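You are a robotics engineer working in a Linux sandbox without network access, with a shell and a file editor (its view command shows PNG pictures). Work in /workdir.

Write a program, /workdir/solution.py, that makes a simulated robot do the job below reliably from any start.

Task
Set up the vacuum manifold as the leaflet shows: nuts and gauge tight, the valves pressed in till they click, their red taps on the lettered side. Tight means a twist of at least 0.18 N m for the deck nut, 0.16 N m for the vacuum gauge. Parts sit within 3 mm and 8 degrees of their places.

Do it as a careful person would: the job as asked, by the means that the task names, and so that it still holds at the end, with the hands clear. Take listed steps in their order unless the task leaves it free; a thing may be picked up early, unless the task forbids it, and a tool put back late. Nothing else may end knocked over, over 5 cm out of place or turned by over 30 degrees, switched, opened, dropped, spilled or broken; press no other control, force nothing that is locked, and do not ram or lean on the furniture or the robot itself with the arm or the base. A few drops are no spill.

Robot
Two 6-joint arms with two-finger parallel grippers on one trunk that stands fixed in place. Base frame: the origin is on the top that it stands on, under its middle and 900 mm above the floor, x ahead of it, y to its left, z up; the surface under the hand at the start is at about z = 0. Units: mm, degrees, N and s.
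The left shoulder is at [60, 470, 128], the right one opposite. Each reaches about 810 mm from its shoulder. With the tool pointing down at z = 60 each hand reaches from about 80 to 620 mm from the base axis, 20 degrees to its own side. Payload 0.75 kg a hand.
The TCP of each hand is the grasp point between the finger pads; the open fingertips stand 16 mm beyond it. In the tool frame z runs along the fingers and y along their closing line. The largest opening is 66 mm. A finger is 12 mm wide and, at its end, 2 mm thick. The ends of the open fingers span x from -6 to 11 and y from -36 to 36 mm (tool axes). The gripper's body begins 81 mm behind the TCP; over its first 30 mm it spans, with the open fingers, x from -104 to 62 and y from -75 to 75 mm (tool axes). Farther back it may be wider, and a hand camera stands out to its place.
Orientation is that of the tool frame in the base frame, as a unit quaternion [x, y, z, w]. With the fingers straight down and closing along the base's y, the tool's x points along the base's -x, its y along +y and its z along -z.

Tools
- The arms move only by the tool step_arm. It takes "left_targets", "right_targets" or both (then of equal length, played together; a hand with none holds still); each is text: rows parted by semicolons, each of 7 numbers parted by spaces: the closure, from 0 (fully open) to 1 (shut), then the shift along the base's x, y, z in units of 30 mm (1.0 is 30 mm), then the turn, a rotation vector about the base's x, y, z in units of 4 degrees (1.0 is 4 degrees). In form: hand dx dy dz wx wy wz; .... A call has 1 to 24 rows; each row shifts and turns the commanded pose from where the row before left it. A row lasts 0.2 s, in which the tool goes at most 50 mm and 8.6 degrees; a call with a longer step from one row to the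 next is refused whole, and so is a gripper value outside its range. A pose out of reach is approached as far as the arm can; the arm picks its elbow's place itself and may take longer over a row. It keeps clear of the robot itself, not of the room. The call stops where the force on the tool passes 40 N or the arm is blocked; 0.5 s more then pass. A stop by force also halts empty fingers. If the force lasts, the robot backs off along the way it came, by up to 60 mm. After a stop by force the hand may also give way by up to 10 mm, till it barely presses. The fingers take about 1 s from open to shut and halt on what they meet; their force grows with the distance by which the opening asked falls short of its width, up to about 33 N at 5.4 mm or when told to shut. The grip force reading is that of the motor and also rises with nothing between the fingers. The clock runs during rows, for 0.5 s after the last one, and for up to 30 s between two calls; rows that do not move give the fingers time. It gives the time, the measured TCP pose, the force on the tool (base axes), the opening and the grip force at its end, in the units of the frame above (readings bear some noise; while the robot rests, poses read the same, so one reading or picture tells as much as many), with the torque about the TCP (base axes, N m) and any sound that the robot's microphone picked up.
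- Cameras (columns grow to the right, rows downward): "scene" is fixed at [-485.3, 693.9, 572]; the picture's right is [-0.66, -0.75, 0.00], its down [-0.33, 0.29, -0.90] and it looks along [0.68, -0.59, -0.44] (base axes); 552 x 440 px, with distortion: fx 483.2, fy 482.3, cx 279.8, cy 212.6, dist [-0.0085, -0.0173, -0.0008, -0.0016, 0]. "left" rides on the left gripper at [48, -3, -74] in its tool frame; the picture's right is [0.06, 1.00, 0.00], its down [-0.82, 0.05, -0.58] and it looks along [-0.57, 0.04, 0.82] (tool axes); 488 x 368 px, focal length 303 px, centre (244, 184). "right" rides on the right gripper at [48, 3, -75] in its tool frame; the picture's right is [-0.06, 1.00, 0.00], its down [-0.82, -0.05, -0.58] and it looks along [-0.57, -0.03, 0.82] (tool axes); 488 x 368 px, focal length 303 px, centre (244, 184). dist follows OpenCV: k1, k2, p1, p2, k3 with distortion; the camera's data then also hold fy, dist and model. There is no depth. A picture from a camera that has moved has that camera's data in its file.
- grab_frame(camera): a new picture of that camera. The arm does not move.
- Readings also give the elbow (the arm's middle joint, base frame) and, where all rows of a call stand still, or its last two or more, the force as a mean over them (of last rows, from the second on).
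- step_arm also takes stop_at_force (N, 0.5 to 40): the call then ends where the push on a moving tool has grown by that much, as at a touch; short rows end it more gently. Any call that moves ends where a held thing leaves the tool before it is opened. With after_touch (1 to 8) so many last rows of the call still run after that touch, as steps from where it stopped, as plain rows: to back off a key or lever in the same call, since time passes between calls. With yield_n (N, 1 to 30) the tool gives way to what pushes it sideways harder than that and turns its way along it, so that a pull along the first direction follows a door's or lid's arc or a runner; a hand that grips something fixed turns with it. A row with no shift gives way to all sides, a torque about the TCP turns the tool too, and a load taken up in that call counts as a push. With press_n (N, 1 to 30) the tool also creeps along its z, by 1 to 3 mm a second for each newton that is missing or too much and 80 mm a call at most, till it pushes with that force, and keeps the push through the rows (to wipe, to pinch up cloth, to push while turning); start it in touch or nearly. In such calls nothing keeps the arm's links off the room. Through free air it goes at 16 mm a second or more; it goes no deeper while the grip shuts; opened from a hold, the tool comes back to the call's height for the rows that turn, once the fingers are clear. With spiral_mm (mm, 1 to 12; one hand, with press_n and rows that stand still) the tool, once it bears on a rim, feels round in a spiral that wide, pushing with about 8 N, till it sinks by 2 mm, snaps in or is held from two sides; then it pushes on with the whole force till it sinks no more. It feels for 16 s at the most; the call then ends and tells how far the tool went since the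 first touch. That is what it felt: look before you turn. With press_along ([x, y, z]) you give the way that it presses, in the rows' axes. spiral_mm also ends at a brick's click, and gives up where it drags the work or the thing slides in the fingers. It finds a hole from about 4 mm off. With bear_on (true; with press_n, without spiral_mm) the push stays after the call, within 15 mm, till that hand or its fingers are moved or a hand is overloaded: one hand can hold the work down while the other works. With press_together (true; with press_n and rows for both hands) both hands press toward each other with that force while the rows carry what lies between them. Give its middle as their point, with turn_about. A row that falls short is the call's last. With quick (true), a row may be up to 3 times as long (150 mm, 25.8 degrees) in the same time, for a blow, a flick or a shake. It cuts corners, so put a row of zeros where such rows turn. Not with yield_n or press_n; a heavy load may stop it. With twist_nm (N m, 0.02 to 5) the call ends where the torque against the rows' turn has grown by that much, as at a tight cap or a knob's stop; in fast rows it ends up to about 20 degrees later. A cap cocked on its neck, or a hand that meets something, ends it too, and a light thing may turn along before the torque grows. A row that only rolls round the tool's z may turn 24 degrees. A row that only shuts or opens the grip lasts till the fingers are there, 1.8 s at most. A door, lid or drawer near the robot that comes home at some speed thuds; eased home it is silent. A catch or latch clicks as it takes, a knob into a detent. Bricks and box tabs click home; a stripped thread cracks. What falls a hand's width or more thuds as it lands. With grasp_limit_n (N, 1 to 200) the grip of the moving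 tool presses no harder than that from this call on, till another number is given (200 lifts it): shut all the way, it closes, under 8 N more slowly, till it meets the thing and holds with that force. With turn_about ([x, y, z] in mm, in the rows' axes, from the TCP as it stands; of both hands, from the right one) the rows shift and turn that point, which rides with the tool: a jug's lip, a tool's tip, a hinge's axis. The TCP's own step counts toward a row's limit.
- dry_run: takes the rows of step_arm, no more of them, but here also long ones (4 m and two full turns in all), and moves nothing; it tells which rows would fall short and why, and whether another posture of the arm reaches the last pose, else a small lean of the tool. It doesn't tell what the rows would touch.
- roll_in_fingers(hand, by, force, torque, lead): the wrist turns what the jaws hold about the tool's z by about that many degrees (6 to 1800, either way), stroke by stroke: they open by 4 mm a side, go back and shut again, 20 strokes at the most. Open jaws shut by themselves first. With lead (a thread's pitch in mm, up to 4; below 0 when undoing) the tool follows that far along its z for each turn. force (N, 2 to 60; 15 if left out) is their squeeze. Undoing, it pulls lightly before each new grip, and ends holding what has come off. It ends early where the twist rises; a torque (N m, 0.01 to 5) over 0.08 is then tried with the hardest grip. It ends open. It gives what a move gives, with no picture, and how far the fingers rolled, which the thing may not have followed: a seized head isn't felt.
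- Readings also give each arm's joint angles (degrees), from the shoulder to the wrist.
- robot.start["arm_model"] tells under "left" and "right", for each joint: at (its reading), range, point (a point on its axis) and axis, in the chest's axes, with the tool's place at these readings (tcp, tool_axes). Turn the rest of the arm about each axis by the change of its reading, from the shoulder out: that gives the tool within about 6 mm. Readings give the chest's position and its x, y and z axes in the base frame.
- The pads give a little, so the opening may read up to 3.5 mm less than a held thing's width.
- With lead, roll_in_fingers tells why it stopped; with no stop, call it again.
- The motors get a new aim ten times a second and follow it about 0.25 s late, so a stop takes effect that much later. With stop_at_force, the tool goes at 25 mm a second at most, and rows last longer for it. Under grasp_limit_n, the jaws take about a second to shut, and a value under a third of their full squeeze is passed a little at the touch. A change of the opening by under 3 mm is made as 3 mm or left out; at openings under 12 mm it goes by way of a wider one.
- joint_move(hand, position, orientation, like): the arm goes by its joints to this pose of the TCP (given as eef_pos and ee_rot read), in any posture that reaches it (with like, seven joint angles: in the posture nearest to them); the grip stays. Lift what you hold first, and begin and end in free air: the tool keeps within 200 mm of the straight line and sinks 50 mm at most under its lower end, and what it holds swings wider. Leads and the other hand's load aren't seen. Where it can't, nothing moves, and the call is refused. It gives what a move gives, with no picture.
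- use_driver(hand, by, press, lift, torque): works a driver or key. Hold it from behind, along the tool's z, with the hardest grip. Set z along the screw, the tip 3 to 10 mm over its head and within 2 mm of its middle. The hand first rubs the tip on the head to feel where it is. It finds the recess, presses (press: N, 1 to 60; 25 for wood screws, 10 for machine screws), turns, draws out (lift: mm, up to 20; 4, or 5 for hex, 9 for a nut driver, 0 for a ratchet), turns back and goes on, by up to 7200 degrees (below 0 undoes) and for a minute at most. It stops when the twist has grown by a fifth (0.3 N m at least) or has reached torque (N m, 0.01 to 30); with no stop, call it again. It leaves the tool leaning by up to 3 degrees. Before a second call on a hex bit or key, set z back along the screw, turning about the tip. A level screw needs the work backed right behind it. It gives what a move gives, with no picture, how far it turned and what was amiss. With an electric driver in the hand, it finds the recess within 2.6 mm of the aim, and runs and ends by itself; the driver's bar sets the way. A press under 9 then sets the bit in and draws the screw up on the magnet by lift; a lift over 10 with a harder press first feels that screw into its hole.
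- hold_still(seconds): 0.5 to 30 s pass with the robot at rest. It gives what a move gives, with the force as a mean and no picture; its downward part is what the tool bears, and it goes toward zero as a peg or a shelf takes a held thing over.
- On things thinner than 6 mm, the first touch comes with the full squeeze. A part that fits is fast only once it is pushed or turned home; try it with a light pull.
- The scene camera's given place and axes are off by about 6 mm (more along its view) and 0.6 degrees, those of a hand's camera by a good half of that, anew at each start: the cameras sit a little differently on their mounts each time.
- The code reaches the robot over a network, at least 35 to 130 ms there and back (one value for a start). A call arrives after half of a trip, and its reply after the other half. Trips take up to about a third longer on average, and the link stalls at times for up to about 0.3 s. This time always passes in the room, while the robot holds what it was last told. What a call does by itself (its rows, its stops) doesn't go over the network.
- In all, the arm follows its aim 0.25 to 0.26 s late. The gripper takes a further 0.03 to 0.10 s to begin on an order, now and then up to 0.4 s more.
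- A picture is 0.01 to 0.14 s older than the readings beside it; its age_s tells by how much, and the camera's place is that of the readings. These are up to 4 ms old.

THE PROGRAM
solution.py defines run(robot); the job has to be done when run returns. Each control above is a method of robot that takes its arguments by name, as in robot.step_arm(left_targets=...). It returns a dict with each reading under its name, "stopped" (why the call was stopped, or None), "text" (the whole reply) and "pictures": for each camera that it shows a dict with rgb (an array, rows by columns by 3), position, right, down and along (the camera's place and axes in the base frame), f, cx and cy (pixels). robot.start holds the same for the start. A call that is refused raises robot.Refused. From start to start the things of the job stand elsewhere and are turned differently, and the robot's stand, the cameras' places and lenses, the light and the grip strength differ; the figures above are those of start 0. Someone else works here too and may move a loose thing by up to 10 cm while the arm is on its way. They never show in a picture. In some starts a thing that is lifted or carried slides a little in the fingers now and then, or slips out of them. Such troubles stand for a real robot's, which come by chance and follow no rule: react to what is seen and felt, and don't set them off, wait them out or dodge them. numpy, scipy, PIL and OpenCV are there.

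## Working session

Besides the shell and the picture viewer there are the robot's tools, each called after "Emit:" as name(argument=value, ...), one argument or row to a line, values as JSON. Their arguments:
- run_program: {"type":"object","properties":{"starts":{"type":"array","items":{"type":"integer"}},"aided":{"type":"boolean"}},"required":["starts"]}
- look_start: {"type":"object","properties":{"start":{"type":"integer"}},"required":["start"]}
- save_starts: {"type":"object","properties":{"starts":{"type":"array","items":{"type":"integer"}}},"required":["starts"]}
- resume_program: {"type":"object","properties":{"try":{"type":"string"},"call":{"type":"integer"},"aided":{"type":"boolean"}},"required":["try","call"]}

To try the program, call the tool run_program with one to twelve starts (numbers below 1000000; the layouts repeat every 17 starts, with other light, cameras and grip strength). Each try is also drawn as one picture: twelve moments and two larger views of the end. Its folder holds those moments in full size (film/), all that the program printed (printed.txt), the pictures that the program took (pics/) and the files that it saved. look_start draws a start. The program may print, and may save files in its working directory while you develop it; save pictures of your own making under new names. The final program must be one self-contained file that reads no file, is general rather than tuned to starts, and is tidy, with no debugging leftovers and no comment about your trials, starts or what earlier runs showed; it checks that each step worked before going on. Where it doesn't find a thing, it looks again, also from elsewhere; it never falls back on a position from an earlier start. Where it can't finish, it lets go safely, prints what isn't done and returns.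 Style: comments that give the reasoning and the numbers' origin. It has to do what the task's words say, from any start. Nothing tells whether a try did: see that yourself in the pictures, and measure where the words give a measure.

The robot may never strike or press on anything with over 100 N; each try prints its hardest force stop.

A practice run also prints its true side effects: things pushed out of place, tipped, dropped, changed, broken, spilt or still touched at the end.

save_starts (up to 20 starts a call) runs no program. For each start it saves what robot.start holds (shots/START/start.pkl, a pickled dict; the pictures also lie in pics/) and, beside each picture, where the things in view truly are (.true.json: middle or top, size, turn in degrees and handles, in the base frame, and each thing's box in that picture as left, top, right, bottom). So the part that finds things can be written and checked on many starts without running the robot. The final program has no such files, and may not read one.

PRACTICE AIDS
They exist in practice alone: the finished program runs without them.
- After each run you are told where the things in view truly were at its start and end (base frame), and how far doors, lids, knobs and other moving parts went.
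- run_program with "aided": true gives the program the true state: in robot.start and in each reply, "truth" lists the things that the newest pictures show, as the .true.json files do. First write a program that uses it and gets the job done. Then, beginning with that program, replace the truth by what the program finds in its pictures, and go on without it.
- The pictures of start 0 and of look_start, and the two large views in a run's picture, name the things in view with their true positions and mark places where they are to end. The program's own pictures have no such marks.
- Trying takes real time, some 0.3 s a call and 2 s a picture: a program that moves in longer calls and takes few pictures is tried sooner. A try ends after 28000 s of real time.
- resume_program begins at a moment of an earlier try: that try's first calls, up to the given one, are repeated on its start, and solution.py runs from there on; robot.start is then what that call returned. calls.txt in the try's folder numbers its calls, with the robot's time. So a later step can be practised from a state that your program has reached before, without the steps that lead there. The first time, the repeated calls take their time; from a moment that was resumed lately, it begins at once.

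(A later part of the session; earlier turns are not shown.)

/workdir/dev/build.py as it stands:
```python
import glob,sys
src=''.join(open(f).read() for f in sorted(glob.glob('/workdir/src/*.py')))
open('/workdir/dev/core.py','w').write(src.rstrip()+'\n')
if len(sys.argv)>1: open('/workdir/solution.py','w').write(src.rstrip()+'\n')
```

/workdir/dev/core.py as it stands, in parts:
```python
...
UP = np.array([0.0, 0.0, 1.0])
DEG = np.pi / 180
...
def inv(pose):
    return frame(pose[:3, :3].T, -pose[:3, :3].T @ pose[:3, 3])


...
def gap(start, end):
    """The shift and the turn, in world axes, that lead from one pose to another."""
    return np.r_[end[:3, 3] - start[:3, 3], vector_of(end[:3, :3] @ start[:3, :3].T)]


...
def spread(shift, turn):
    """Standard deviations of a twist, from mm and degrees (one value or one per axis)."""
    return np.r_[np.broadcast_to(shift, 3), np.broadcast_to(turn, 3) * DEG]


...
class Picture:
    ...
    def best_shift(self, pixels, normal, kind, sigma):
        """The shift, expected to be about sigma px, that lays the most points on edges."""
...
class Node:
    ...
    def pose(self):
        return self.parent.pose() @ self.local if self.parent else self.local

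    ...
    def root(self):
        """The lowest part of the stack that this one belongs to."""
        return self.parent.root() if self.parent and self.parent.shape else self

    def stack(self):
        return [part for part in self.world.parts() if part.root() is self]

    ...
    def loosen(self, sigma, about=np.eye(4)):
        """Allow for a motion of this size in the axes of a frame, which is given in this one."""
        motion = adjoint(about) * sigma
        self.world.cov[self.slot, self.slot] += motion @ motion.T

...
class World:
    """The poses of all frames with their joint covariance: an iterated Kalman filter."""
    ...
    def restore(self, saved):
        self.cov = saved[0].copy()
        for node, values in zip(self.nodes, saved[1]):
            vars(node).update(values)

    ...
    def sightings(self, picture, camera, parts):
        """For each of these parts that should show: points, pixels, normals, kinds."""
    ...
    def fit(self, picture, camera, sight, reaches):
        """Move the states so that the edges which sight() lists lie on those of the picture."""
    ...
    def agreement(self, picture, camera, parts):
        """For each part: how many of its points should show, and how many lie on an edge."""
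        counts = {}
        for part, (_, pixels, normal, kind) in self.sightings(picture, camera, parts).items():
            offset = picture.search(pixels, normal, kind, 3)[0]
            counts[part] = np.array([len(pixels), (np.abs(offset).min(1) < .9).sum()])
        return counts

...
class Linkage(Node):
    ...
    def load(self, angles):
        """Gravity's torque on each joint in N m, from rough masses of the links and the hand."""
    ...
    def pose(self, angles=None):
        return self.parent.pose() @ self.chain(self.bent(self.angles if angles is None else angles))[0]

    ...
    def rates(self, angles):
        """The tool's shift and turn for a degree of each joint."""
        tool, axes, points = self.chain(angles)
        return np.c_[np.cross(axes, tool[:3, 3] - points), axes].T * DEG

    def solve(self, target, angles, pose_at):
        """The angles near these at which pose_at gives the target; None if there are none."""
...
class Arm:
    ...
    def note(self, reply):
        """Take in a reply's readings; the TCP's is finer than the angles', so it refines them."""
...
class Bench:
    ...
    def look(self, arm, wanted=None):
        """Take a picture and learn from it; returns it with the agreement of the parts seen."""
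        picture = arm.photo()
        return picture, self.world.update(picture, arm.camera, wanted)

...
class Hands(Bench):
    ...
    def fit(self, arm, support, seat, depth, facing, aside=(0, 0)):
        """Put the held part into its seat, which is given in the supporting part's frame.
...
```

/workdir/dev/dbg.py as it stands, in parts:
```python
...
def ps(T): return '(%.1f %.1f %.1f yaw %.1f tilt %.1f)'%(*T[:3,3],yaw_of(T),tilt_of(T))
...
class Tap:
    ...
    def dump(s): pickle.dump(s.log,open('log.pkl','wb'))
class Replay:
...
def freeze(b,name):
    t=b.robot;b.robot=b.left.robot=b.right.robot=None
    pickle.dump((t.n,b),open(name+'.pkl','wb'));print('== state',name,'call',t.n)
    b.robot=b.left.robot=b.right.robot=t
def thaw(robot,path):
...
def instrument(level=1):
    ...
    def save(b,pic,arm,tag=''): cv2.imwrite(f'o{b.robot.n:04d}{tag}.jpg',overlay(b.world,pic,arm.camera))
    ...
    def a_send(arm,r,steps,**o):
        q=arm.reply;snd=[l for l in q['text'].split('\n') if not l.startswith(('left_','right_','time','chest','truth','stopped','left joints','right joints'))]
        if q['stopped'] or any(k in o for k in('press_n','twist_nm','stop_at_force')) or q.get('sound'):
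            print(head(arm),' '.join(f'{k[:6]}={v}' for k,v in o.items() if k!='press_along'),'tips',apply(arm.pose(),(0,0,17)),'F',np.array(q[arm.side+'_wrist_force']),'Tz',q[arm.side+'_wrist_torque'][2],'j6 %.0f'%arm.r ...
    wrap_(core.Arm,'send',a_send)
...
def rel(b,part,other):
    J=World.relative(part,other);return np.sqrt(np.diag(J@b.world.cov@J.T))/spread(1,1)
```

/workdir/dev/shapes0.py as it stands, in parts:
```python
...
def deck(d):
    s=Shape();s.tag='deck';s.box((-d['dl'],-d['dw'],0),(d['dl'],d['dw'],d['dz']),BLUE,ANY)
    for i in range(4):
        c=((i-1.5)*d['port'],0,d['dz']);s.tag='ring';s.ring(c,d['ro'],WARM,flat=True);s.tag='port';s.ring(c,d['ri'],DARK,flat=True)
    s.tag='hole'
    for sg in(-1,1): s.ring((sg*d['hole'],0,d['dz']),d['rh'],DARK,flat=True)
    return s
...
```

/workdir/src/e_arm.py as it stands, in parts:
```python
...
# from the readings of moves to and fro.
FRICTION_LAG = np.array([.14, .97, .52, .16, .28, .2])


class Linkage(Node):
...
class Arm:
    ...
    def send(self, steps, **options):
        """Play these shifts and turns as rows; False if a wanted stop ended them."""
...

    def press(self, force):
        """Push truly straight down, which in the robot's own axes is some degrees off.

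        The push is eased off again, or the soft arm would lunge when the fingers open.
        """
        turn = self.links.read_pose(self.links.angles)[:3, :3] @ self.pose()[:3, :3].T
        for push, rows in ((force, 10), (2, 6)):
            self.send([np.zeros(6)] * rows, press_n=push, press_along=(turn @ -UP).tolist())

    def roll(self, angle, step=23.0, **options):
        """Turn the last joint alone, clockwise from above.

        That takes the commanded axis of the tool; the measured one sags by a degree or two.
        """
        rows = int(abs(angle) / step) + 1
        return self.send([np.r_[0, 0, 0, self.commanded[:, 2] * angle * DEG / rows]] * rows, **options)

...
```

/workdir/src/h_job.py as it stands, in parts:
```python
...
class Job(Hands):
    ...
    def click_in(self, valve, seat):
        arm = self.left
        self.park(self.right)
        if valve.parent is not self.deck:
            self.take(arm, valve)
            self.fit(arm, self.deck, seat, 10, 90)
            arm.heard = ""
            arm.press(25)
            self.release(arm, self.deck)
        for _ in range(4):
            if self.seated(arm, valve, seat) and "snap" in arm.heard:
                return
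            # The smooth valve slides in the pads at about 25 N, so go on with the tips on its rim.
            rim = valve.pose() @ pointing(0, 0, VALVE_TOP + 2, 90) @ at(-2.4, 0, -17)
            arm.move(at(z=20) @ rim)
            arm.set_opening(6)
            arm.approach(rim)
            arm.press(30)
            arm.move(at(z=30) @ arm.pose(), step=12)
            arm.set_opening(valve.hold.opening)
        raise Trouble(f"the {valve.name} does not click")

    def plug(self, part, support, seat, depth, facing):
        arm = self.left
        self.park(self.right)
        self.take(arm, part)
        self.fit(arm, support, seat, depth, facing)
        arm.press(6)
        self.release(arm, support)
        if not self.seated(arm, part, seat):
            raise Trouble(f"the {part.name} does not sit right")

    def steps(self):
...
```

```bash
cd /workdir && cat runs/032_start0/log.txt
```

```text
783 t1257 l hold column 1:43/67 in tool [ 1.25 -0.13 34.5 ] tilt 0.2 w 11.2
784 t1257 l look base:234/264 deck:391/435 gauge:134/194 n2:72/111 v1:109/118 v2:106/118 v3:110/124 v4:67/139 c1:45/69
786 t1259 l hold column 1:46/69 in tool [ 1.24 -0.1  34.71] tilt 0.3 w 11.2
791 t1266 l approach miss [-0.13 -0.5   2.89 -0.52 -0.37 -0.03]
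792 t1269 l stop_a=6 tips [254.59 123.6  110.36] F [-1.2  3.4 -2.9] Tz 0.0 j6 -43 w 11.0 row 9: F  
792 t1269 l lower -> height -0.6 miss [-1.23  0.05]
793 t1271 l press_=6 tips [255.09 122.81 110.13] F [ 2.1 -0.1 11.8] Tz 0.03 j6 -43 w 11.0  
794 t1273 l press_=2 tips [254.55 123.34 110.51] F [-0.1 -0.1  5.7] Tz -0.01 j6 -43 w 11.0  
797 t1276 l look base:285/307 deck:367/404 gauge:125/182 n2:78/116 v1:45/131 v2:112/131 v3:125/137 v4:49/76
797 t1276 l SEATED column 1:104/121 [ 0.09 -0.52 -1.02  1.92  0.28 -0.  ] base (263.5 154.0 -0.5 yaw -105.4 tilt 0.2)
799 t1279 l look base:207/219 deck:321/371 n1:94/125 v1:3/6 v2:138/152 v3:102/142
799 t1279 l NOT SEATED valve 4:111/150 [ 0.01 -0.34  3.87 -2.8  -1.12 -3.  ] base (263.6 153.6 -0.5 yaw -105.4 tilt 0.3)
806 t1288 l approach miss [ 0.08  0.2  -0.74 -0.3  -0.44 -0.02]
807 t1291 l press_=30 tips [291.89 237.91 104.02] F [-3.9  3.9 31.6] Tz 0.02 j6 -25 w 6.8  heard: snap
808 t1292 l press_=2 tips [289.49 239.64 103.55] F [-2.4  3.5  2.7] Tz -0.01 j6 -25 w 6.2  
811 t1295 l look base:177/180 deck:326/387 n1:96/121 v1:8/13 v2:132/152 v3:126/145
811 t1295 l SEATED valve 4:122/137 [ 0.06 -0.23  0.47 -0.68 -1.57 -3.29] base (263.8 153.8 -0.5 yaw -105.4 tilt 0.3)
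814 t1300 l look vrack:143/143 c2:95/99 c3:86/93 c4:78/90
816 t1302 l look vrack:132/132 c2:113/126 c3:104/110 c4:96/105
821 t1309 l approach miss [ 0.61  0.13 -0.62  0.03 -0.15  0.29]
822 t1310 l stop_a=12 tips [263.31 521.64  27.79] F [-1.1 -1.   3.8] Tz -0.01 j6 6 w 32.2  
824 t1312 l PICKED column 2 w 11.2 heading 8 lean 0
826 t1314 l hold column 2:52/69 in tool [ 2.41 -0.03 36.68] tilt 0.3 w 11.2
828 t1319 l hold column 2:49/70 in tool [ 2.29 -0.   36.83] tilt 0.3 w 11.2
829 t1319 l look base:334/349 deck:432/478 gauge:23/35 n1:82/111 n2:78/115 v1:52/72 v2:112/122 v3:109/122 v4:115/134 c1:95/123 c2:51/70
831 t1321 l hold column 2:47/70 in tool [ 2.31  0.01 36.91] tilt 0.4 w 11.2
836 t1328 l approach miss [ 0.58 -1.08  1.38 -0.3  -0.21  0.46]
841 t1334 l approach miss [-0.27 -0.67  1.66 -0.14 -0.2   0.42]
842 t1336 l stop_a=6 tips [266.89 162.04 112.32] F [-1.4  1.  -1.1] Tz -0.01 j6 -40 w 11.2 row 9: F  
842 t1336 l lower -> height -0.6 miss [-0.42  0.29]
843 t1339 l press_=6 tips [267.53 161.52 111.94] F [ 0.6 -0.1 15. ] Tz 0.05 j6 -39 w 11.2  
844 t1341 l press_=2 tips [267.5  162.04 112.42] F [ 0.1 -0.9  4.8] Tz 0.02 j6 -39 w 11.2  
847 t1344 l look base:339/370 deck:425/462 gauge:28/31 n1:66/95 n2:82/120 v1:57/71 v2:63/129 v3:113/127 v4:118/140 c1:65/129
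847 t1344 l SEATED column 2:102/123 [-0.12 -0.25 -0.79  0.8  -0.77  0.01] base (263.6 154.2 -0.6 yaw -105.4 tilt 0.3)
== state c2 call 847
850 t1350 l look vrack:126/127 c3:91/98 c4:86/90
852 t1352 l look vrack:109/109 c3:108/128 c4:103/111
857 t1358 l approach miss [ 0.73  0.61  0.86 -0.09 -0.19  0.33]
858 t1360 l stop_a=12 tips [308.34 516.75  26.4 ] F [1.7 0.2 4.3] Tz 0.02 j6 2 w 32.2  
860 t1362 l PICKED column 3 w 11.2 heading 8 lean 0
862 t1363 l hold column 3:47/70 in tool [ 2.14 -0.09 35.27] tilt 0.2 w 11.2
864 t1368 l hold column 3:46/70 in tool [ 2.06 -0.07 35.51] tilt 0.3 w 11.2
865 t1368 l look base:261/268 deck:418/463 n1:91/113 n2:58/93 v1:54/76 v2:56/80 v3:122/124 v4:115/128 c1:81/133 c2:93/119 c3:44/70
867 t1370 l hold column 3:41/71 in tool [ 2.09 -0.06 35.4 ] tilt 0.3 w 11.2
872 t1377 l approach miss [ 0.57  0.01  0.78 -0.3  -0.28  0.01]
873 t1379 l stop_a=6 tips [277.05 200.45 112.53] F [-3.7  5.2 -2.7] Tz 0.0 j6 -33 w 11.2 row 7: F  
873 t1379 l lower -> height 1.1 miss [-1.28  0.38]
874 t1382 l press_=6 tips [278.67 198.92 110.97] F [0.5 1.5 4.9] Tz 0.01 j6 -33 w 11.2  
875 t1384 l press_=2 tips [278.67 198.92 110.97] F [0.9 2.6 7.1] Tz -0.03 j6 -33 w 11.2  
878 t1386 l look base:262/274 deck:397/433 n1:85/116 n2:40/74 v1:60/78 v2:54/83 v3:56/126 v4:124/132 c1:73/138 c2:91/130
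878 t1386 l SEATED column 3:95/122 [ 0.36  0.14 -0.23  0.52  1.53 -0.02] base (263.9 153.6 -0.6 yaw -105.3 tilt 0.3)
== state c3 call 878
881 t1392 l look vrack:116/116 c4:97/105
883 t1394 l look vrack:100/100 c4:99/127
888 t1400 l approach miss [ 1.17  0.33 -0.03  0.13 -0.09  0.09]
889 t1402 l stop_a=12 tips [352.64 511.31  27.91] F [1.8 0.3 5.2] Tz 0.05 j6 -1 w 32.2  
891 t1404 l PICKED column 4 w 11.4 heading 8 lean 0
893 t1406 l hold column 4:55/71 in tool [ 2.07 -0.14 36.59] tilt 0.4 w 11.4
895 t1410 l hold column 4:46/71 in tool [ 1.96 -0.05 36.81] tilt 0.4 w 11.4
896 t1410 l look base:217/219 deck:366/401 n1:87/105 v1:64/80 v2:51/79 v3:48/75 v4:111/120 c1:19/20 c2:97/125 c3:93/120 c4:49/71
898 t1412 l hold column 4:44/72 in tool [ 2.08 -0.04 36.9 ] tilt 0.6 w 11.4
903 t1418 l approach miss [-0.77 -0.39 -0.22 -0.01 -0.08 -0.18]
908 t1424 l approach miss [-0.28  0.29  0.77 -0.06 -0.4  -0.04]
909 t1427 l stop_a=6 tips [288.17 238.57 112.79] F [-2.7  2.2 -2.1] Tz 0.01 j6 -27 w 11.2 row 9: F  
909 t1427 l lower -> height -0.5 miss [-0.4  -0.63]
910 t1429 l press_=6 tips [289.88 237.57 112.48] F [ 1.2 -0.1 12.5] Tz 0.04 j6 -27 w 11.2  
911 t1431 l press_=2 tips [288.98 238.62 112.53] F [-0.8  1.4  7. ] Tz 0.02 j6 -27 w 11.2  
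914 t1434 l look base:211/224 deck:330/374 n1:91/120 v1:49/63 v2:58/84 v3:57/81 v4:51/125 c1:5/7 c2:84/138 c3:105/127
914 t1434 l SEATED column 4:94/119 [ 0.32 -0.08 -0.63  0.52  1.37 -0.02] base (263.9 153.5 -0.6 yaw -105.4 tilt 0.3)
== state c4 call 914
918 t1442 r look frack:137/144 f2:123/171 f3:118/162 f4:102/145
920 t1444 r look frack:136/138 f2:141/174 f3:151/192 f4:131/179
925 t1451 r approach miss [-0.08  0.06 -0.3   0.47 -0.11 -0.23]
926 t1452 r stop_a=12 tips [ 225.49 -210.04    3.24] F [0.8 0.5 3.1] Tz -0.04 j6 62 w 62.4  
928 t1455 r PICKED funnel rack w 44.4 heading -1 lean 1
928 t1455 r set down at (190.0 -80.0 0.0 yaw 0.0 tilt 0.0)
930 t1458 r hold funnel rack:84/100 in tool [ 0.19  0.15 20.51] tilt 0.7 w 44.4
932 t1461 r hold funnel rack:81/100 in tool [ 0.07  0.14 20.53] tilt 0.7 w 44.4
933 t1464 r stop_a=6 tips [191.72 -79.34   3.8 ] F [-1.1 -3.1 -1.9] Tz -0.03 j6 74 w 44.4 row 6: F  
933 t1464 r lower -> height 0.3 miss [1.65 0.77]
936 t1466 r look 
936 t1466 r find funnel rack (191.5 -79.2 0.0 yaw -0.0 tilt 0.0)
940 t1478 l look frack:94/103 f1:116/143 f2:55/69 base:139/166 gauge:19/78
942 t1480 l look frack:86/118 f1:143/175 f2:43/55 base:52/60
947 t1486 l approach miss [ 0.26  1.21  0.55 -0.29 -0.04  0.06]
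948 t1488 l stop_a=12 tips [125.16 -80.39  39.63] F [1.1 2.6 3.4] Tz 0.05 j6 -46 w 35.2  
950 t1490 l PICKED funnel 1 w 21.6 heading -45 lean 15
952 t1492 l hold funnel 1:100/121 in tool [12.23  0.57 53.29] tilt 14.6 w 21.6
== state f1held call 952
```

```bash
cd /workdir && python - <<'E'
import sys;sys.path.insert(0,'dev')
from dbg import *
for f in ('030_start0/valve3','030_start0/c1held','032_start0/c2','032_start0/c4'):
    n,b=pickle.load(open('runs/'+f+'.pkl','rb'));print(f,'deck',ps(b.deck.pose()))
    for v in b.valves+b.columns:
        if v.root() is b.base: print('  ',v.name,gap(np.eye(4),inv(b.deck.pose())@v.pose())/spread(1,1),rel(b,v,b.deck))
ims=[cv2.imread(f)[230:690,250:730] for f in ('runs/030_start0/o0754h.jpg','runs/032_start0/o0811s.jpg','runs/032_start0/o0952h.jpg')]
cv2.imwrite('dev/m.png',cv2.resize(np.hstack(ims),None,fx=1.3,fy=1.3,interpolation=cv2.INTER_CUBIC))
E
```

```text
030_start0/valve3 deck (271.0 181.4 60.2 yaw -105.4 tilt 0.2)
   valve 1 [60.01 -0.26  2.25 -0.63 -0.1  -2.07] [0.14 0.13 0.23 0.19 0.19 0.32]
   valve 2 [19.97 -0.42  2.31 -0.53  0.02 -1.28] [0.17 0.17 0.34 0.28 0.23 0.42]
   valve 3 [-19.87  -0.4    2.86  -0.82  -1.06  -2.43] [0.29 0.31 0.79 0.65 0.42 0.77]
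030_start0/c1held deck (270.9 181.4 60.2 yaw -105.4 tilt 0.2)
   valve 1 [59.99 -0.27  2.22 -0.63 -0.1  -2.05] [0.14 0.13 0.22 0.19 0.19 0.31]
   valve 2 [19.85 -0.4   2.21 -0.55  0.12 -1.19] [0.15 0.13 0.23 0.19 0.19 0.33]
   valve 3 [-20.01  -0.41   2.6   -0.97  -0.99  -2.4 ] [0.17 0.17 0.35 0.3  0.24 0.44]
   valve 4 [-60.05   0.64   4.46  -0.24  -0.93  -3.43] [0.3  0.36 1.38 0.78 0.48 1.01]
032_start0/c2 deck (270.7 181.9 59.9 yaw -105.3 tilt 0.1)
   valve 1 [60.02 -0.33  2.23 -0.6  -0.11 -2.01] [0.11 0.1  0.18 0.16 0.15 0.25]
   valve 2 [19.88 -0.3   2.06 -0.49  0.13 -1.25] [0.1  0.08 0.14 0.12 0.14 0.24]
   valve 3 [-19.98  -0.22   2.13  -0.88  -0.72  -2.55] [0.11 0.09 0.16 0.14 0.15 0.26]
   valve 4 [-59.96  -0.12   2.25  -0.59  -1.52  -3.52] [0.22 0.15 0.32 0.21 0.3  0.46]
   column 1 [59.99 -0.94 33.02  0.56  0.2  -2.03] [0.18 0.2  0.43 0.3  0.26 5.01]
   column 2 [19.84 -0.29 32.27  0.3  -0.65 -1.24] [0.27 0.34 0.82 0.54 0.4  5.01]
032_start0/c4 deck (271.0 181.2 59.9 yaw -105.3 tilt 0.1)
   valve 1 [59.97 -0.35  2.2  -0.58 -0.05 -1.88] [0.1  0.08 0.17 0.14 0.15 0.23]
   valve 2 [19.85 -0.32  2.06 -0.48  0.16 -1.34] [0.09 0.08 0.14 0.12 0.13 0.22]
   valve 3 [-19.94  -0.25   2.16  -0.87  -0.72  -2.68] [0.09 0.08 0.15 0.13 0.13 0.22]
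   valve 4 [-59.94  -0.14   2.41  -0.51  -1.35  -3.7 ] [0.14 0.1  0.23 0.15 0.19 0.3 ]
   column 1 [60.   -0.98 33.11  0.26  0.2  -1.9 ] [0.15 0.14 0.25 0.21 0.2  5.01]
   column 2 [19.75 -0.73 33.13 -0.03 -0.47 -1.34] [0.15 0.14 0.26 0.2  0.2  5.  ]
   column 3 [-19.65   0.4   32.93  -0.22   0.34  -2.73] [0.16 0.19 0.36 0.25 0.24 5.  ]
   column 4 [-60.33   0.05  32.77   0.05   0.01  -3.72] [0.33 0.37 0.84 0.55 0.52 5.01]
```

View /workdir/dev/m.png

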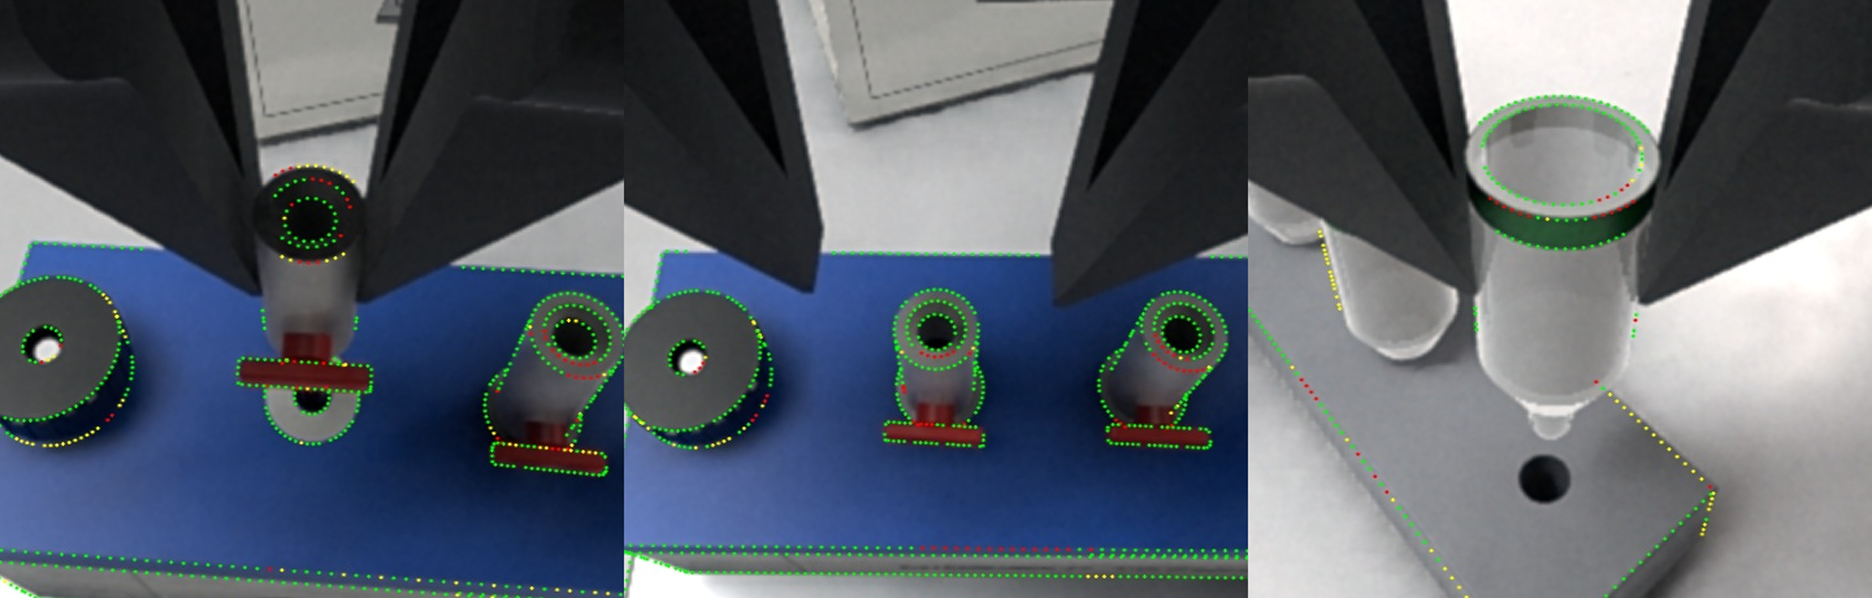

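```bash
cd /workdir && cat > dev/t_stiff.py <<'E'
import sys;sys.path.insert(0,'/workdir/dev')
from dbg import *
n,b=pickle.load(open('/workdir/runs/032_start0/c4.pkl','rb'))
for side in ('left','right'):
  arm=getattr(b,side);L=arm.links;X=[];Y=[];G=[]
  for run in ('026','027','028','029','030','032'):
    log=pickle.load(open(f'/workdir/runs/{run}_start0/log.pkl','rb'));prev=None
    for name,kw,r in log:
        if side+'_eef_pos' not in r: continue
        arm.note(r);q=L.angles.copy();J=L.rates(q)/DEG
        tau=J.T@np.r_[np.array(r[side+'_wrist_force']),np.array(r[side+'_wrist_torque'])*1000]/1000
        rows=kw.get(side+'_targets')
        if rows and prev is not None and len(kw)==1 and not r['stopped']:
            R=np.array([[float(v) for v in x.split()] for x in rows.split(';')]);d=R[:,1:].sum(0)*spread(30,4)
            if np.abs(R[:,1:4]).sum()*30<40 and np.abs(R[:,4:]).sum()*4<6:
                dq=np.linalg.solve(L.rates((q+prev[0])/2),d)
                X.append(dq-(q-prev[0]));Y.append(tau-prev[1])
        prev=(q,tau)
  X=np.array(X);Y=np.array(Y);print(side,len(X))
  for j in range(6):
    k=(X[:,j]@Y[:,j])/(X[:,j]@X[:,j]);k2=(Y[:,j]@Y[:,j])/(X[:,j]@Y[:,j])
    print(j,'K Nm/rad %.1f %.1f'%(-k/DEG,-k2/DEG),'corr %.2f'%np.corrcoef(X[:,j],Y[:,j])[0,1],'sd e %.2f tau %.2f'%(X[:,j].std(),Y[:,j].std()))
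E
python dev/t_stiff.py
```

```text
left 323
0 K Nm/rad 27.1 480.3 corr -0.24 sd e 0.16 tau 0.33
1 K Nm/rad 68.5 256.5 corr -0.51 sd e 0.36 tau 0.85
2 K Nm/rad 110.2 565.4 corr -0.44 sd e 0.30 tau 1.30
3 K Nm/rad 5.1 1466.6 corr -0.06 sd e 0.12 tau 0.19
4 K Nm/rad 22.3 587.8 corr -0.20 sd e 0.29 tau 0.57
5 K Nm/rad 3.1 27.9 corr -0.33 sd e 0.25 tau 0.04
right 170
0 K Nm/rad 26.1 1420.9 corr -0.09 sd e 0.11 tau 0.37
1 K Nm/rad 81.3 1176.2 corr -0.27 sd e 0.34 tau 1.77
2 K Nm/rad 65.9 1859.4 corr -0.16 sd e 0.39 tau 2.36
3 K Nm/rad -5.4 -1243.1 corr 0.06 sd e 0.10 tau 0.15
4 K Nm/rad 15.3 2848.9 corr -0.10 sd e 0.35 tau 1.25
5 K Nm/rad 2.4 46.1 corr -0.23 sd e 0.22 tau 0.04
```

```bash
cd /workdir && python - <<'E'
p='/workdir/src/e_arm.py';s=open(p).read()
a=s.index("    def press(self, force):");b=s.index("    def roll(")
s=s[:a]+'''    def press(self, force):
        """Push straight down, and ease off again, or the soft arm would lunge when let go.

        Under a load from below the hand swings outwards, so the command has to lead inwards.
        """
        rates = self.links.rates(self.links.angles)[:3]
        way = rates @ (SOFTNESS * (-UP @ rates))
        way /= np.linalg.norm(way)
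        for push, rows in ((force * -way[2], 10), (1, 6)):
            self.send([np.zeros(6)] * rows, press_n=push, press_along=way.tolist())

'''+s[b:]
s=s.replace('''FRICTION_LAG = np.array([.14, .97, .52, .16, .28, .2])
''','''FRICTION_LAG = np.array([.14, .97, .52, .16, .28, .2])
SOFTNESS = np.array([1, 1, 1, 8, 8, 8])       # relative; from the side force in a straight push
''')
open(p,'w').write(s)
p='/workdir/src/h_job.py';s=open(p).read()
s=s.replace("arm.press(25)","arm.press(15)").replace("arm.press(6)","arm.press(3)")
open(p,'w').write(s)
p='/workdir/dev/dbg.py';s=open(p).read()
s=s.replace("""' '.join(f'{k[:6]}={v}' for k,v in o.items() if k!='press_along')""","""' '.join(f'{k[:6]}={v:.3g}' for k,v in o.items() if k!='press_along')""")
open(p,'w').write(s)
E
python dev/build.py; cat > solution.py <<'E'
import sys; sys.path.insert(0,'/workdir/dev')
from dbg import *
def run(robot):
    sys.stdout=open('log.txt','w',buffering=1)
    instrument();t,b=thaw(robot,'028_start0/v2')
    L=b.left;S=dict(b.steps())
    def yaws(tag):
        for v in b.valves:
            if v.root() is b.base: v.loosen(spread(.05,(.5,.5,3)))
        b.look(L,b.base)
        print('YAWS',tag,[(gap(np.eye(4),inv(b.deck.pose())@v.pose())[3:]/DEG).round(1).tolist() for v in b.valves if v.root() is b.base])
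    try:
        for k in (3,4): S['valve %d'%k]();yaws(k)
        for k in (1,2,3,4): S['column %d'%k]();yaws(k)
        freeze(b,'c4')
        for k in (1,2): S['funnel %d'%k]();yaws(k);freeze(b,'f%d'%k)
    except Trouble as e: print('TROUBLE',e)
    finally: t.dump()
E
```

```text
(no output)
```

Emit:
resume_program(
  try="028_start0",
  call=702,
)

```text
start 0: the program ran to its end; ended at 1465 s after 240 calls; force stops 0; side effects: none; picture: runs/033_start0/film.png
truly, at the start (base frame, mm): manifold base middle [272.0, 159.0, 42.0], turned -104.0 degrees; waste trough middle [259.0, -90.0, 22.0], turned 28.0 degrees; manifold deck middle [290.0, 379.0, 6.0], turned -1.0 degrees; spin column middle [211.0, 528.0, 26.0], turned -97.0 degrees; column funnel middle [152.0, -205.0, 34.0], turned -92.0 degrees; spin column middle [255.0, 522.0, 26.0], turned -97.0 degrees; column funnel middle [197.0, -206.0, 34.0], turned -92.0 degrees; spin column middle [300.0, 517.0, 26.0], turned -97.0 degrees; column funnel middle [242.0, -207.0, 34.0], turned -92.0 degrees; spin column middle [345.0, 512.0, 26.0], turned -97.0 degrees; column funnel middle [287.0, -209.0, 34.0], turned -92.0 degrees; deck nut middle [96.0, -242.0, 8.0], turned -82.0 degrees; deck nut middle [226.0, -322.0, 8.0], turned -101.0 degrees; vacuum gauge middle [342.0, -308.0, 18.0], turned -58.0 degrees; luer valve middle [202.0, 483.0, 29.0], turned -97.0 degrees; luer valve middle [247.0, 478.0, 29.0], turned -97.0 degrees
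truly, at the end (base frame, mm): manifold base middle [258.0, 154.0, 42.0], turned -105.0 degrees; manifold deck middle [265.0, 182.0, 66.0], turned 75.0 degrees; spin column middle [249.0, 124.0, 111.0], turned -133.0 degrees; column funnel middle [152.0, -205.0, 34.0], turned -92.0 degrees; spin column middle [259.0, 163.0, 111.0], turned -129.0 degrees; column funnel middle [197.0, -206.0, 34.0], turned -92.0 degrees; spin column middle [270.0, 202.0, 111.0], turned -127.0 degrees; column funnel middle [242.0, -207.0, 34.0], turned -92.0 degrees; spin column middle [280.0, 240.0, 112.0], turned -123.0 degrees; column funnel middle [287.0, -209.0, 34.0], turned -92.0 degrees; deck nut middle [294.0, 284.0, 80.0], turned -163.0 degrees; deck nut middle [238.0, 81.0, 80.0], turned -46.0 degrees; vacuum gauge middle [221.0, 17.0, 68.0], turned -41.0 degrees; luer valve middle [247.0, 125.0, 82.0], turned -106.0 degrees; luer valve middle [257.0, 164.0, 83.0], turned -106.0 degrees; luer valve middle [267.0, 202.0, 83.0], turned -106.0 degrees
```

```bash
cd /workdir && grep -v " look \| hold [cv]" runs/033_start0/log.txt
```

```text
712 t1162 l approach miss [ 0.37 -0.84 -0.46  0.2  -0.41  0.12]
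713 t1164 l stop_a=12 tips [303.42 470.72  31.29] F [0.9 0.3 3.4] Tz 0.05 j6 7 w 32.2  
715 t1166 l PICKED valve 3 w 12.6 heading -7 lean 1
727 t1181 l approach miss [ 0.24 -0.4   0.12 -0.44 -0.26  0.06]
728 t1182 l stop_a=6 tips [277.85 200.14  91.63] F [-0.6 -0.4 -5.6] Tz -0.05 j6 -35 w 12.6 row 4: F  
729 t1184 l stop_a=6 tips [277.24 201.11  92.07] F [-3.   4.5 -6.7] Tz -0.04 j6 -35 w 12.6 row 5: F  
729 t1184 l lower -> height 7.5 miss [-0.97  0.75]
730 t1187 l press_=13.8 tips [276.9  201.15  86.05] F [ 7.3 -5.5 19. ] Tz 0.01 j6 -36 w 12.6  heard: snap
731 t1188 l press_=1 tips [276.54 201.15  86.08] F [ 2.8 -2.9  3.4] Tz 0.09 j6 -35 w 12.6  
734 t1191 l SEATED valve 3:125/139 [ 0.07 -0.1   0.6   2.38 -1.16  0.3 ] base (263.8 154.0 -0.3 yaw -105.4 tilt 0.2)
YAWS 3 [[-0.7, -0.1, -2.3], [-0.6, -0.0, -1.6], [2.4, -1.2, 0.1]]
745 t1205 l approach miss [-0.27 -0.01  0.27  0.02 -0.1  -0.22]
746 t1206 l stop_a=12 tips [349.25 464.86  31.82] F [ 0.6 -0.1  3.6] Tz 0.04 j6 6 w 31.6  
748 t1208 l PICKED valve 4 w 12.6 heading -7 lean 0
760 t1223 l approach miss [-0.08 -0.36 -0.67  0.16 -0.14  0.29]
761 t1225 l stop_a=6 tips [288.42 238.86  92.29] F [-2.3  1.4 -7.2] Tz -0.02 j6 -32 w 12.6 row 5: F  
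762 t1226 l stop_a=6 tips [288.3  238.97  92.27] F [-1.7  1.9 -5.2] Tz -0.01 j6 -32 w 12.6 row 5: F  
762 t1226 l lower -> height 6.1 miss [-1.61  0.39]
763 t1229 l press_=13.3 tips [288.28 239.44  90.26] F [ 4.1 -5.  19.4] Tz 0.02 j6 -32 w 12.6  
764 t1231 l press_=1 tips [288.05 239.42  90.29] F [ 0.8 -1.8  0.1] Tz 0.0 j6 -32 w 12.6  
767 t1234 l NOT SEATED valve 4:122/142 [ 0.11 -0.29  3.42  3.55 -0.76 -0.87] base (263.8 153.7 -0.4 yaw -105.6 tilt 0.2)
774 t1243 l approach miss [-0.03  0.01  1.6  -0.04 -0.   -0.02]
775 t1246 l press_=26.4 tips [285.51 241.63 104.16] F [ 7.5 -3.9 35.4] Tz 0.09 j6 -31 w 5.2  heard: snap
776 t1248 l press_=1 tips [284.83 242.26 103.94] F [-0.6  0.9  6.3] Tz -0.01 j6 -31 w 5.2  
779 t1250 l SEATED valve 4:136/141 [ 0.08 -0.21  0.67  2.86 -1.71 -0.39] base (263.8 153.6 -0.5 yaw -105.4 tilt 0.2)
YAWS 4 [[-0.6, -0.1, -2.0], [-0.5, 0.0, -0.8], [1.7, -1.0, 0.3], [2.9, -1.8, -0.4]]
790 t1264 l approach miss [-0.36  0.01  0.02  0.12 -0.24 -0.13]
791 t1266 l stop_a=12 tips [219.93 528.11  28.12] F [0.5 1.  5.1] Tz 0.0 j6 -5 w 32.0  
793 t1268 l PICKED column 1 w 11.6 heading 23 lean 0
805 t1284 l approach miss [ 0.06 -1.18  3.24 -0.77 -0.37  0.22]
810 t1290 l approach miss [ 0.82  0.21  0.05 -0.15 -0.11 -0.15]
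815 t1296 l approach miss [-0.64  0.3  -0.07  0.15  0.05 -0.14]
820 t1302 l approach miss [-0.34 -0.46 -0.22 -0.24 -0.04  0.05]
821 t1304 l stop_a=6 tips [256.64 123.62 112.55] F [-0.3  3.5 -1.2] Tz 0.02 j6 -43 w 11.2 row 8: F  
821 t1304 l lower -> height -0.8 miss [-0.36  0.44]
822 t1307 l press_=2.87 tips [256.68 123.3  112.44] F [ 3.1 -2.8  3.8] Tz 0.01 j6 -44 w 11.2  
823 t1309 l press_=1 tips [256.36 123.64 112.41] F [ 0.6 -0.4  1. ] Tz -0.02 j6 -44 w 11.2  
826 t1312 l SEATED column 1:103/120 [ 0.04 -0.33 -1.45  1.2  -0.82 -0.07] base (263.7 154.0 -0.5 yaw -105.4 tilt 0.3)
YAWS 1 [[-0.3, -0.1, -0.6], [-0.4, 0.2, -1.0], [1.2, -0.4, 0.3], [2.8, -1.6, -0.0]]
837 t1327 l approach miss [-1.84  0.07 -0.49  0.   -0.11  0.08]
838 t1328 l stop_a=12 tips [264.71 521.19  28.24] F [0.3 0.3 5.1] Tz 0.01 j6 6 w 32.2  
840 t1330 l PICKED column 2 w 11.0 heading 8 lean 0
852 t1346 l approach miss [-0.47 -0.95  1.54 -0.38 -0.3   0.03]
857 t1352 l approach miss [ 0.58  0.54  1.75 -0.21 -0.01 -0.06]
862 t1358 l approach miss [-0.33 -0.64  2.07 -0.38 -0.19 -0.14]
863 t1360 l stop_a=6 tips [265.22 162.28 112.35] F [-1.4  3.3 -2. ] Tz -0.02 j6 -40 w 11.0 row 10: F  
863 t1360 l lower -> height -0.3 miss [-0.99  0.13]
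864 t1363 l press_=2.79 tips [265.31 162.72 112.22] F [ 0.7  1.8 -0.5] Tz -0.02 j6 -40 w 11.0  
865 t1365 l press_=1 tips [265.21 162.82 112.32] F [ 2.1 -1.5  6.9] Tz 0.0 j6 -40 w 11.0  
868 t1368 l SEATED column 2:105/120 [-0.01 -0.74 -0.98  1.7  -1.32 -0.  ] base (263.8 153.7 -0.5 yaw -105.4 tilt 0.3)
YAWS 2 [[-0.7, 0.2, -0.9], [-0.3, 0.2, -1.2], [1.1, -0.3, -0.5], [2.5, -1.3, -0.7]]
879 t1382 l approach miss [-1.99 -0.98 -1.84 -0.18  0.47 -0.09]
880 t1384 l stop_a=12 tips [311.41 515.71  29.14] F [0.6 0.9 5.4] Tz -0.04 j6 2 w 32.0  
882 t1386 l PICKED column 3 w 11.2 heading 8 lean 0
894 t1401 l approach miss [-0.43 -0.78  2.5  -0.49 -0.42  0.02]
899 t1407 l approach miss [ 0.41  0.37  0.48 -0.23 -0.15  0.1 ]
900 t1409 l stop_a=6 tips [280.05 199.94 113.  ] F [ 0.   0.1 -1.3] Tz -0.02 j6 -36 w 11.2 row 8: F  
900 t1409 l lower -> height -0.6 miss [ 0.63 -0.3 ]
901 t1412 l press_=2.79 tips [279.73 200.18 112.88] F [0.6 0.7 3.4] Tz -0.01 j6 -35 w 11.2  
902 t1414 l press_=1 tips [279.63 200.28 112.88] F [ 2.4 -1.2  6.3] Tz 0.01 j6 -35 w 11.2  
905 t1416 l SEATED column 3:95/123 [ 0.21 -0.32 -0.35  0.35 -0.57  0.  ] base (264.3 153.5 -0.6 yaw -105.3 tilt 0.3)
YAWS 3 [[-0.7, 0.4, -0.8], [-0.6, 0.4, -0.6], [0.9, -0.4, -0.4], [2.1, -1.1, -1.0]]
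916 t1431 l approach miss [ 0.55  0.26  0.98 -0.07 -0.28 -0.03]
917 t1432 l stop_a=12 tips [354.06 509.44  25.13] F [0.  0.6 3.8] Tz 0.02 j6 -1 w 32.2  
919 t1434 l PICKED column 4 w 11.0 heading 8 lean 0
931 t1450 l approach miss [ 0.79  0.91  0.17  0.05 -0.12  0.01]
936 t1455 l approach miss [-0.38  0.12  0.31 -0.07 -0.02  0.13]
937 t1458 l stop_a=6 tips [287.47 238.83 110.13] F [-0.7  1.5 -2.6] Tz -0.03 j6 -30 w 11.0 row 9: F  
937 t1458 l lower -> height -0.3 miss [-0.05 -0.85]
938 t1460 l press_=2.73 tips [287.49 238.86 110.01] F [2.9 0.9 3.2] Tz -0.02 j6 -30 w 11.0  
939 t1462 l press_=1 tips [287.39 238.86 110.02] F [3.  0.2 2.6] Tz 0.02 j6 -30 w 11.0  
942 t1465 l NOT SEATED column 4:48/121 [0. 0. 0. 0. 0. 0.] base (263.9 153.8 -0.6 yaw -105.4 tilt 0.4)
TROUBLE the column 4 does not sit right
```

```bash
cd /workdir && grep " look " runs/033_start0/log.txt | tail -3; python - <<'E'
import cv2,numpy as np
ims=[cv2.imread(f)[230:690,250:730] for f in ('runs/033_start0/o0942s.jpg','runs/033_start0/o0905s.jpg','runs/033_start0/o0926h.jpg')]
cv2.imwrite('dev/m.png',cv2.resize(np.hstack(ims),None,fx=1.3,fy=1.3,interpolation=cv2.INTER_CUBIC))
E
```

```text
911 t1424 l look vrack:99/99 c4:99/126
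924 t1440 l look base:212/219 deck:356/394 n1:92/108 v1:48/62 v2:50/73 v3:53/74 v4:111/117 c1:9/9 c2:100/129 c3:94/124 c4:43/66
942 t1465 l look base:224/234 deck:345/380 n1:92/112 v1:49/69 v2:54/77 v3:55/76 v4:48/125 c1:10/12 c2:100/133 c3:100/128
```

View /workdir/dev/m.png

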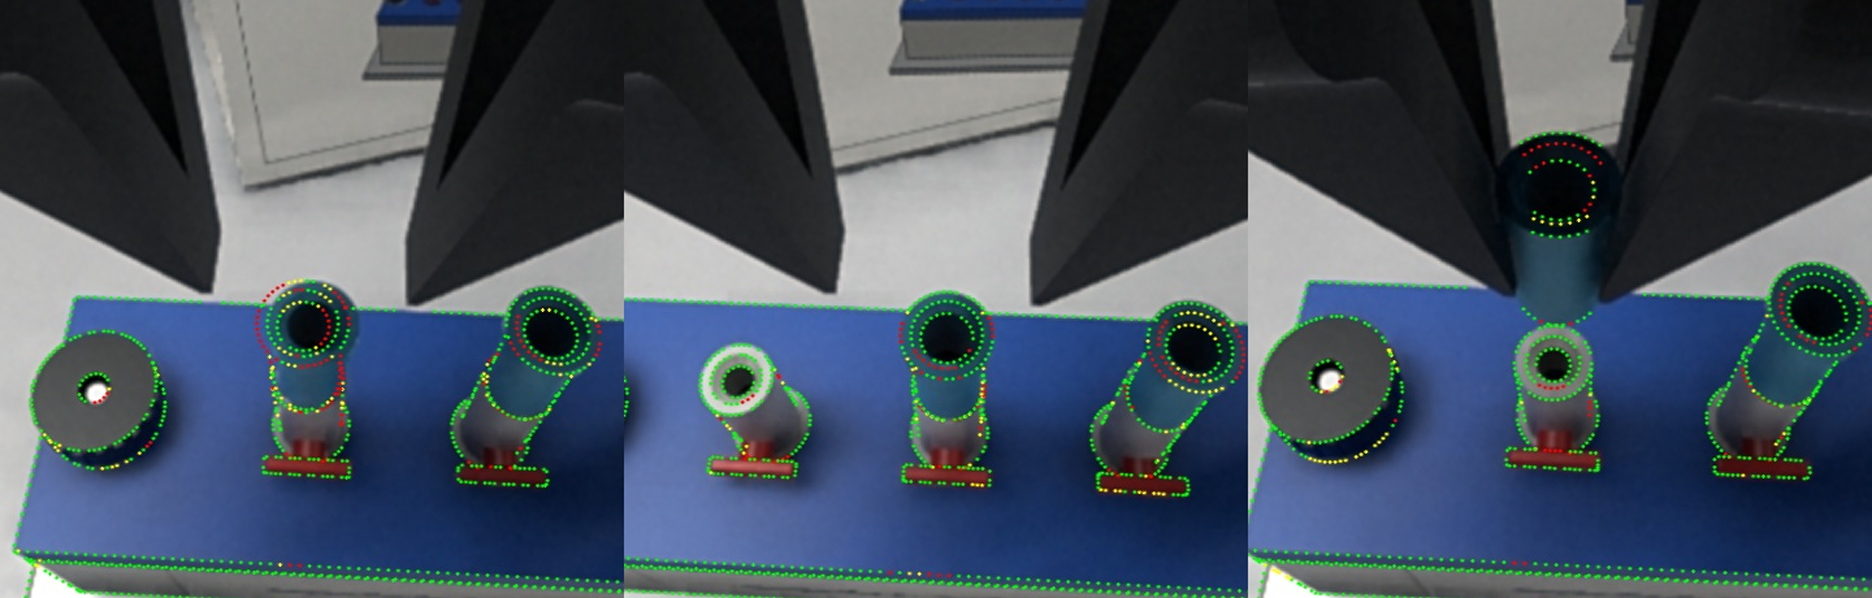

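```bash
cd /workdir && cat > dev/cases.py <<'E'
# replays run 033 and stores every match call with its state
import sys;sys.path.insert(0,'/workdir/dev')
from dbg import *
import copy,inspect
rp=Replay('/workdir/runs/033_start0/log.pkl');t,b=thaw(rp,'028_start0/v2');L=b.left;S=dict(b.steps())
cases=[];m=World.match
def rec(w,pic,cam,stack,doubt):
    who=inspect.stack()[1].function
    if who in('seated','check_hold'): cases.append((t.n,who,pickle.dumps((w,pic,cam,stack,doubt))))
    return m(w,pic,cam,stack,doubt)
World.match=rec
def yaws():
    for v in b.valves:
        if v.root() is b.base: v.loosen(spread(.05,(.5,.5,3)))
    b.look(L,b.base)
try:
    for k in (3,4): S['valve %d'%k]();yaws()
    for k in (1,2,3,4): S['column %d'%k]();yaws()
except Trouble as e: print(e)
pickle.dump(cases,open('/workdir/dev/cases033.pkl','wb'));print(len(cases))
E
python dev/cases.py; cat > dev/t_match.py <<'E'
import sys;sys.path.insert(0,'/workdir/dev')
from dbg import *
def attempt(w,pic,cam,stack,doubt,reaches,shifted):
    def sight(reach,first=[1]):
        found=w.sightings(pic,cam,stack)
        if found and first and shifted:
            e=[np.concatenate([s[k] for s in found.values()]) for k in (1,2,3)]
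            sh=pic.best_shift(*e,doubt);attempt.sh=sh
            for s in found.values(): s[1][:]+=sh
        first.clear()
        return found
    sv=w.save();T=stack[0].pose();w.fit(pic,cam,sight,reaches);c=sum(w.agreement(pic,cam,stack).values());d=gap(T,stack[0].pose());w.restore(sv)
    return '%3d/%3d %s'%(c[1],c[0],(d[:3]).round(1))
for n,who,blob in pickle.load(open('/workdir/dev/cases033.pkl','rb')):
    a=pickle.loads(blob)
    print(n,who[:4],a[3][0].name,*[attempt(*a,r,s) for r,s in(((5,4,3,2),1),((3,2,2),1),((2,2,2),1),((3,2,2),0))],attempt.sh,sep=' | ')
E
python dev/t_match.py
```

```text
the column 4 does not sit right
25
717 | chec | valve 3 |  75/110 [-0.2 -0.   0.3] |  76/110 [-0.2 -0.   0.3] |  75/110 [-0.2 -0.   0.3] |  76/110 [-0.2 -0.   0.3] | [0 0]
719 | chec | valve 3 |  73/109 [-0.3  0.   0. ] |  73/109 [-0.3  0.   0. ] |  73/109 [-0.3  0.   0. ] |  73/109 [-0.3  0.   0. ] | [0 0]
722 | chec | valve 3 |  64/109 [-0.1  0.   0.2] |  64/109 [-0.1  0.   0.2] |  66/109 [-0.1  0.   0.2] |  64/109 [-0.1  0.   0.2] | [0 0]
734 | seat | valve 3 | 125/139 [-0.1 -0.   0.6] | 125/139 [-0.1 -0.   0.6] | 125/138 [-0.1 -0.   0.6] | 126/138 [-0.1 -0.   0.6] | [ 2 -3]
750 | chec | valve 4 |  77/109 [-0.4 -0.1  0.7] |  78/109 [-0.4 -0.1  0.7] |  78/109 [-0.4 -0.1  0.7] |  78/109 [-0.4 -0.1  0.7] | [-1  1]
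752 | chec | valve 4 |  68/112 [-0.9  0.2  0. ] |  69/109 [-0.2  0.1  0.1] |  69/109 [-0.2  0.1  0.2] |  69/109 [-0.2  0.1  0.1] | [0 0]
755 | chec | valve 4 |  67/110 [ 0.5 -0.2 -0.3] |  65/110 [ 0.5 -0.2 -0.4] |  68/109 [ 0.5 -0.2 -0.3] |  68/110 [ 0.5 -0.2 -0.4] | [-1  0]
767 | seat | valve 4 | 122/142 [-0.3 -0.   3.4] | 121/141 [-0.3 -0.   3.4] | 121/141 [-0.3 -0.   3.4] | 122/142 [-0.4 -0.   3.4] | [ 1 -1]
779 | seat | valve 4 | 136/141 [-0.2 -0.   0.7] | 136/141 [-0.2 -0.   0.7] | 135/140 [-0.2 -0.   0.7] | 136/141 [-0.2 -0.   0.7] | [ 2 -3]
795 | chec | column 1 |  62/ 73 [ 0.6 -0.2 -0.3] |  62/ 73 [ 0.6 -0.2 -0.3] |  62/ 73 [ 0.6 -0.2 -0.3] |  62/ 73 [ 0.6 -0.2 -0.3] | [-2  1]
797 | chec | column 1 |  50/ 73 [ 0.2 -0.  -0.4] |  50/ 73 [ 0.2 -0.  -0.4] |  50/ 73 [ 0.2 -0.  -0.4] |  50/ 73 [ 0.2 -0.  -0.4] | [0 0]
800 | chec | column 1 |  47/ 73 [-0.2  0.1  0. ] |  48/ 73 [-0.2  0.   0. ] |  48/ 73 [-0.2  0.   0. ] |  48/ 73 [-0.2  0.   0. ] | [0 0]
826 | seat | column 1 | 103/120 [-0.3  0.1 -1.4] | 102/120 [-0.1  0.2 -0.8] | 101/120 [-0.4  0.1 -0.7] |  51/121 [-0.4  0.1 -0.1] | [ 1 -3]
842 | chec | column 2 |  55/ 68 [ 0.  -1.   0.3] |  55/ 68 [ 0.  -1.   0.3] |  55/ 68 [ 0.  -1.   0.3] |  55/ 68 [ 0.  -1.   0.3] | [-3  2]
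844 | chec | column 2 |  49/ 67 [ 0.1 -0.  -0.2] |  49/ 67 [ 0.1 -0.  -0.2] |  49/ 67 [ 0.1 -0.  -0.2] |  49/ 67 [ 0.1 -0.  -0.2] | [0 0]
847 | chec | column 2 |  46/ 68 [-0.1  0.   0. ] |  47/ 68 [-0.1  0.   0. ] |  47/ 68 [-0.1  0.   0. ] |  47/ 68 [-0.1  0.   0. ] | [0 0]
868 | seat | column 2 | 105/120 [-0.7  0.2 -1. ] | 104/120 [-0.7  0.2 -1. ] | 104/120 [-0.7  0.2 -1. ] |  38/122 [-0.1  0.1 -1.4] | [ 2 -5]
884 | chec | column 3 |  49/ 69 [ 0.3 -1.2  0.2] |  50/ 70 [ 0.3 -1.2  0.2] |  50/ 70 [ 0.3 -1.2  0.2] |  49/ 69 [ 0.3 -1.2  0.2] | [-3  1]
886 | chec | column 3 |  45/ 69 [-0.   0.   0.1] |  46/ 70 [-0.   0.   0.1] |  45/ 69 [-0.   0.   0.1] |  46/ 70 [-0.   0.   0.1] | [0 0]
889 | chec | column 3 |  48/ 70 [-0.  -0.   0.1] |  49/ 71 [-0.  -0.   0.1] |  49/ 71 [-0.  -0.   0.1] |  49/ 71 [-0.  -0.   0.1] | [0 0]
905 | seat | column 3 |  95/123 [-0.4 -0.1 -0.3] |  97/124 [-0.4 -0.1 -0.3] |  98/124 [-0.4 -0.1 -0.3] |  95/123 [-0.4 -0.1 -0.3] | [ 0 -1]
921 | chec | column 4 |  50/ 65 [ 0.4 -0.5 -0. ] |  50/ 65 [ 0.4 -0.5 -0. ] |  50/ 65 [ 0.4 -0.5 -0. ] |  50/ 65 [ 0.4 -0.5 -0. ] | [-2  1]
923 | chec | column 4 |  42/ 66 [ 0.1 -0.1 -0.2] |  42/ 66 [ 0.1 -0.1 -0.2] |  42/ 66 [ 0.1 -0.1 -0.2] |  42/ 66 [ 0.1 -0.1 -0.2] | [0 0]
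926 | chec | column 4 |  40/ 67 [-0.1  0.  -0. ] |  40/ 67 [-0.1  0.  -0. ] |  40/ 67 [-0.1  0.  -0. ] |  40/ 67 [-0.1  0.  -0. ] | [0 0]
942 | seat | column 4 |  55/123 [-0.2 -0.4  0.3] | 105/119 [-0.2 -0.5 -0.4] | 104/119 [-0.2 -0.5 -0.4] |  57/121 [-0.2 -0.4  0.1] | [-4  0]
```

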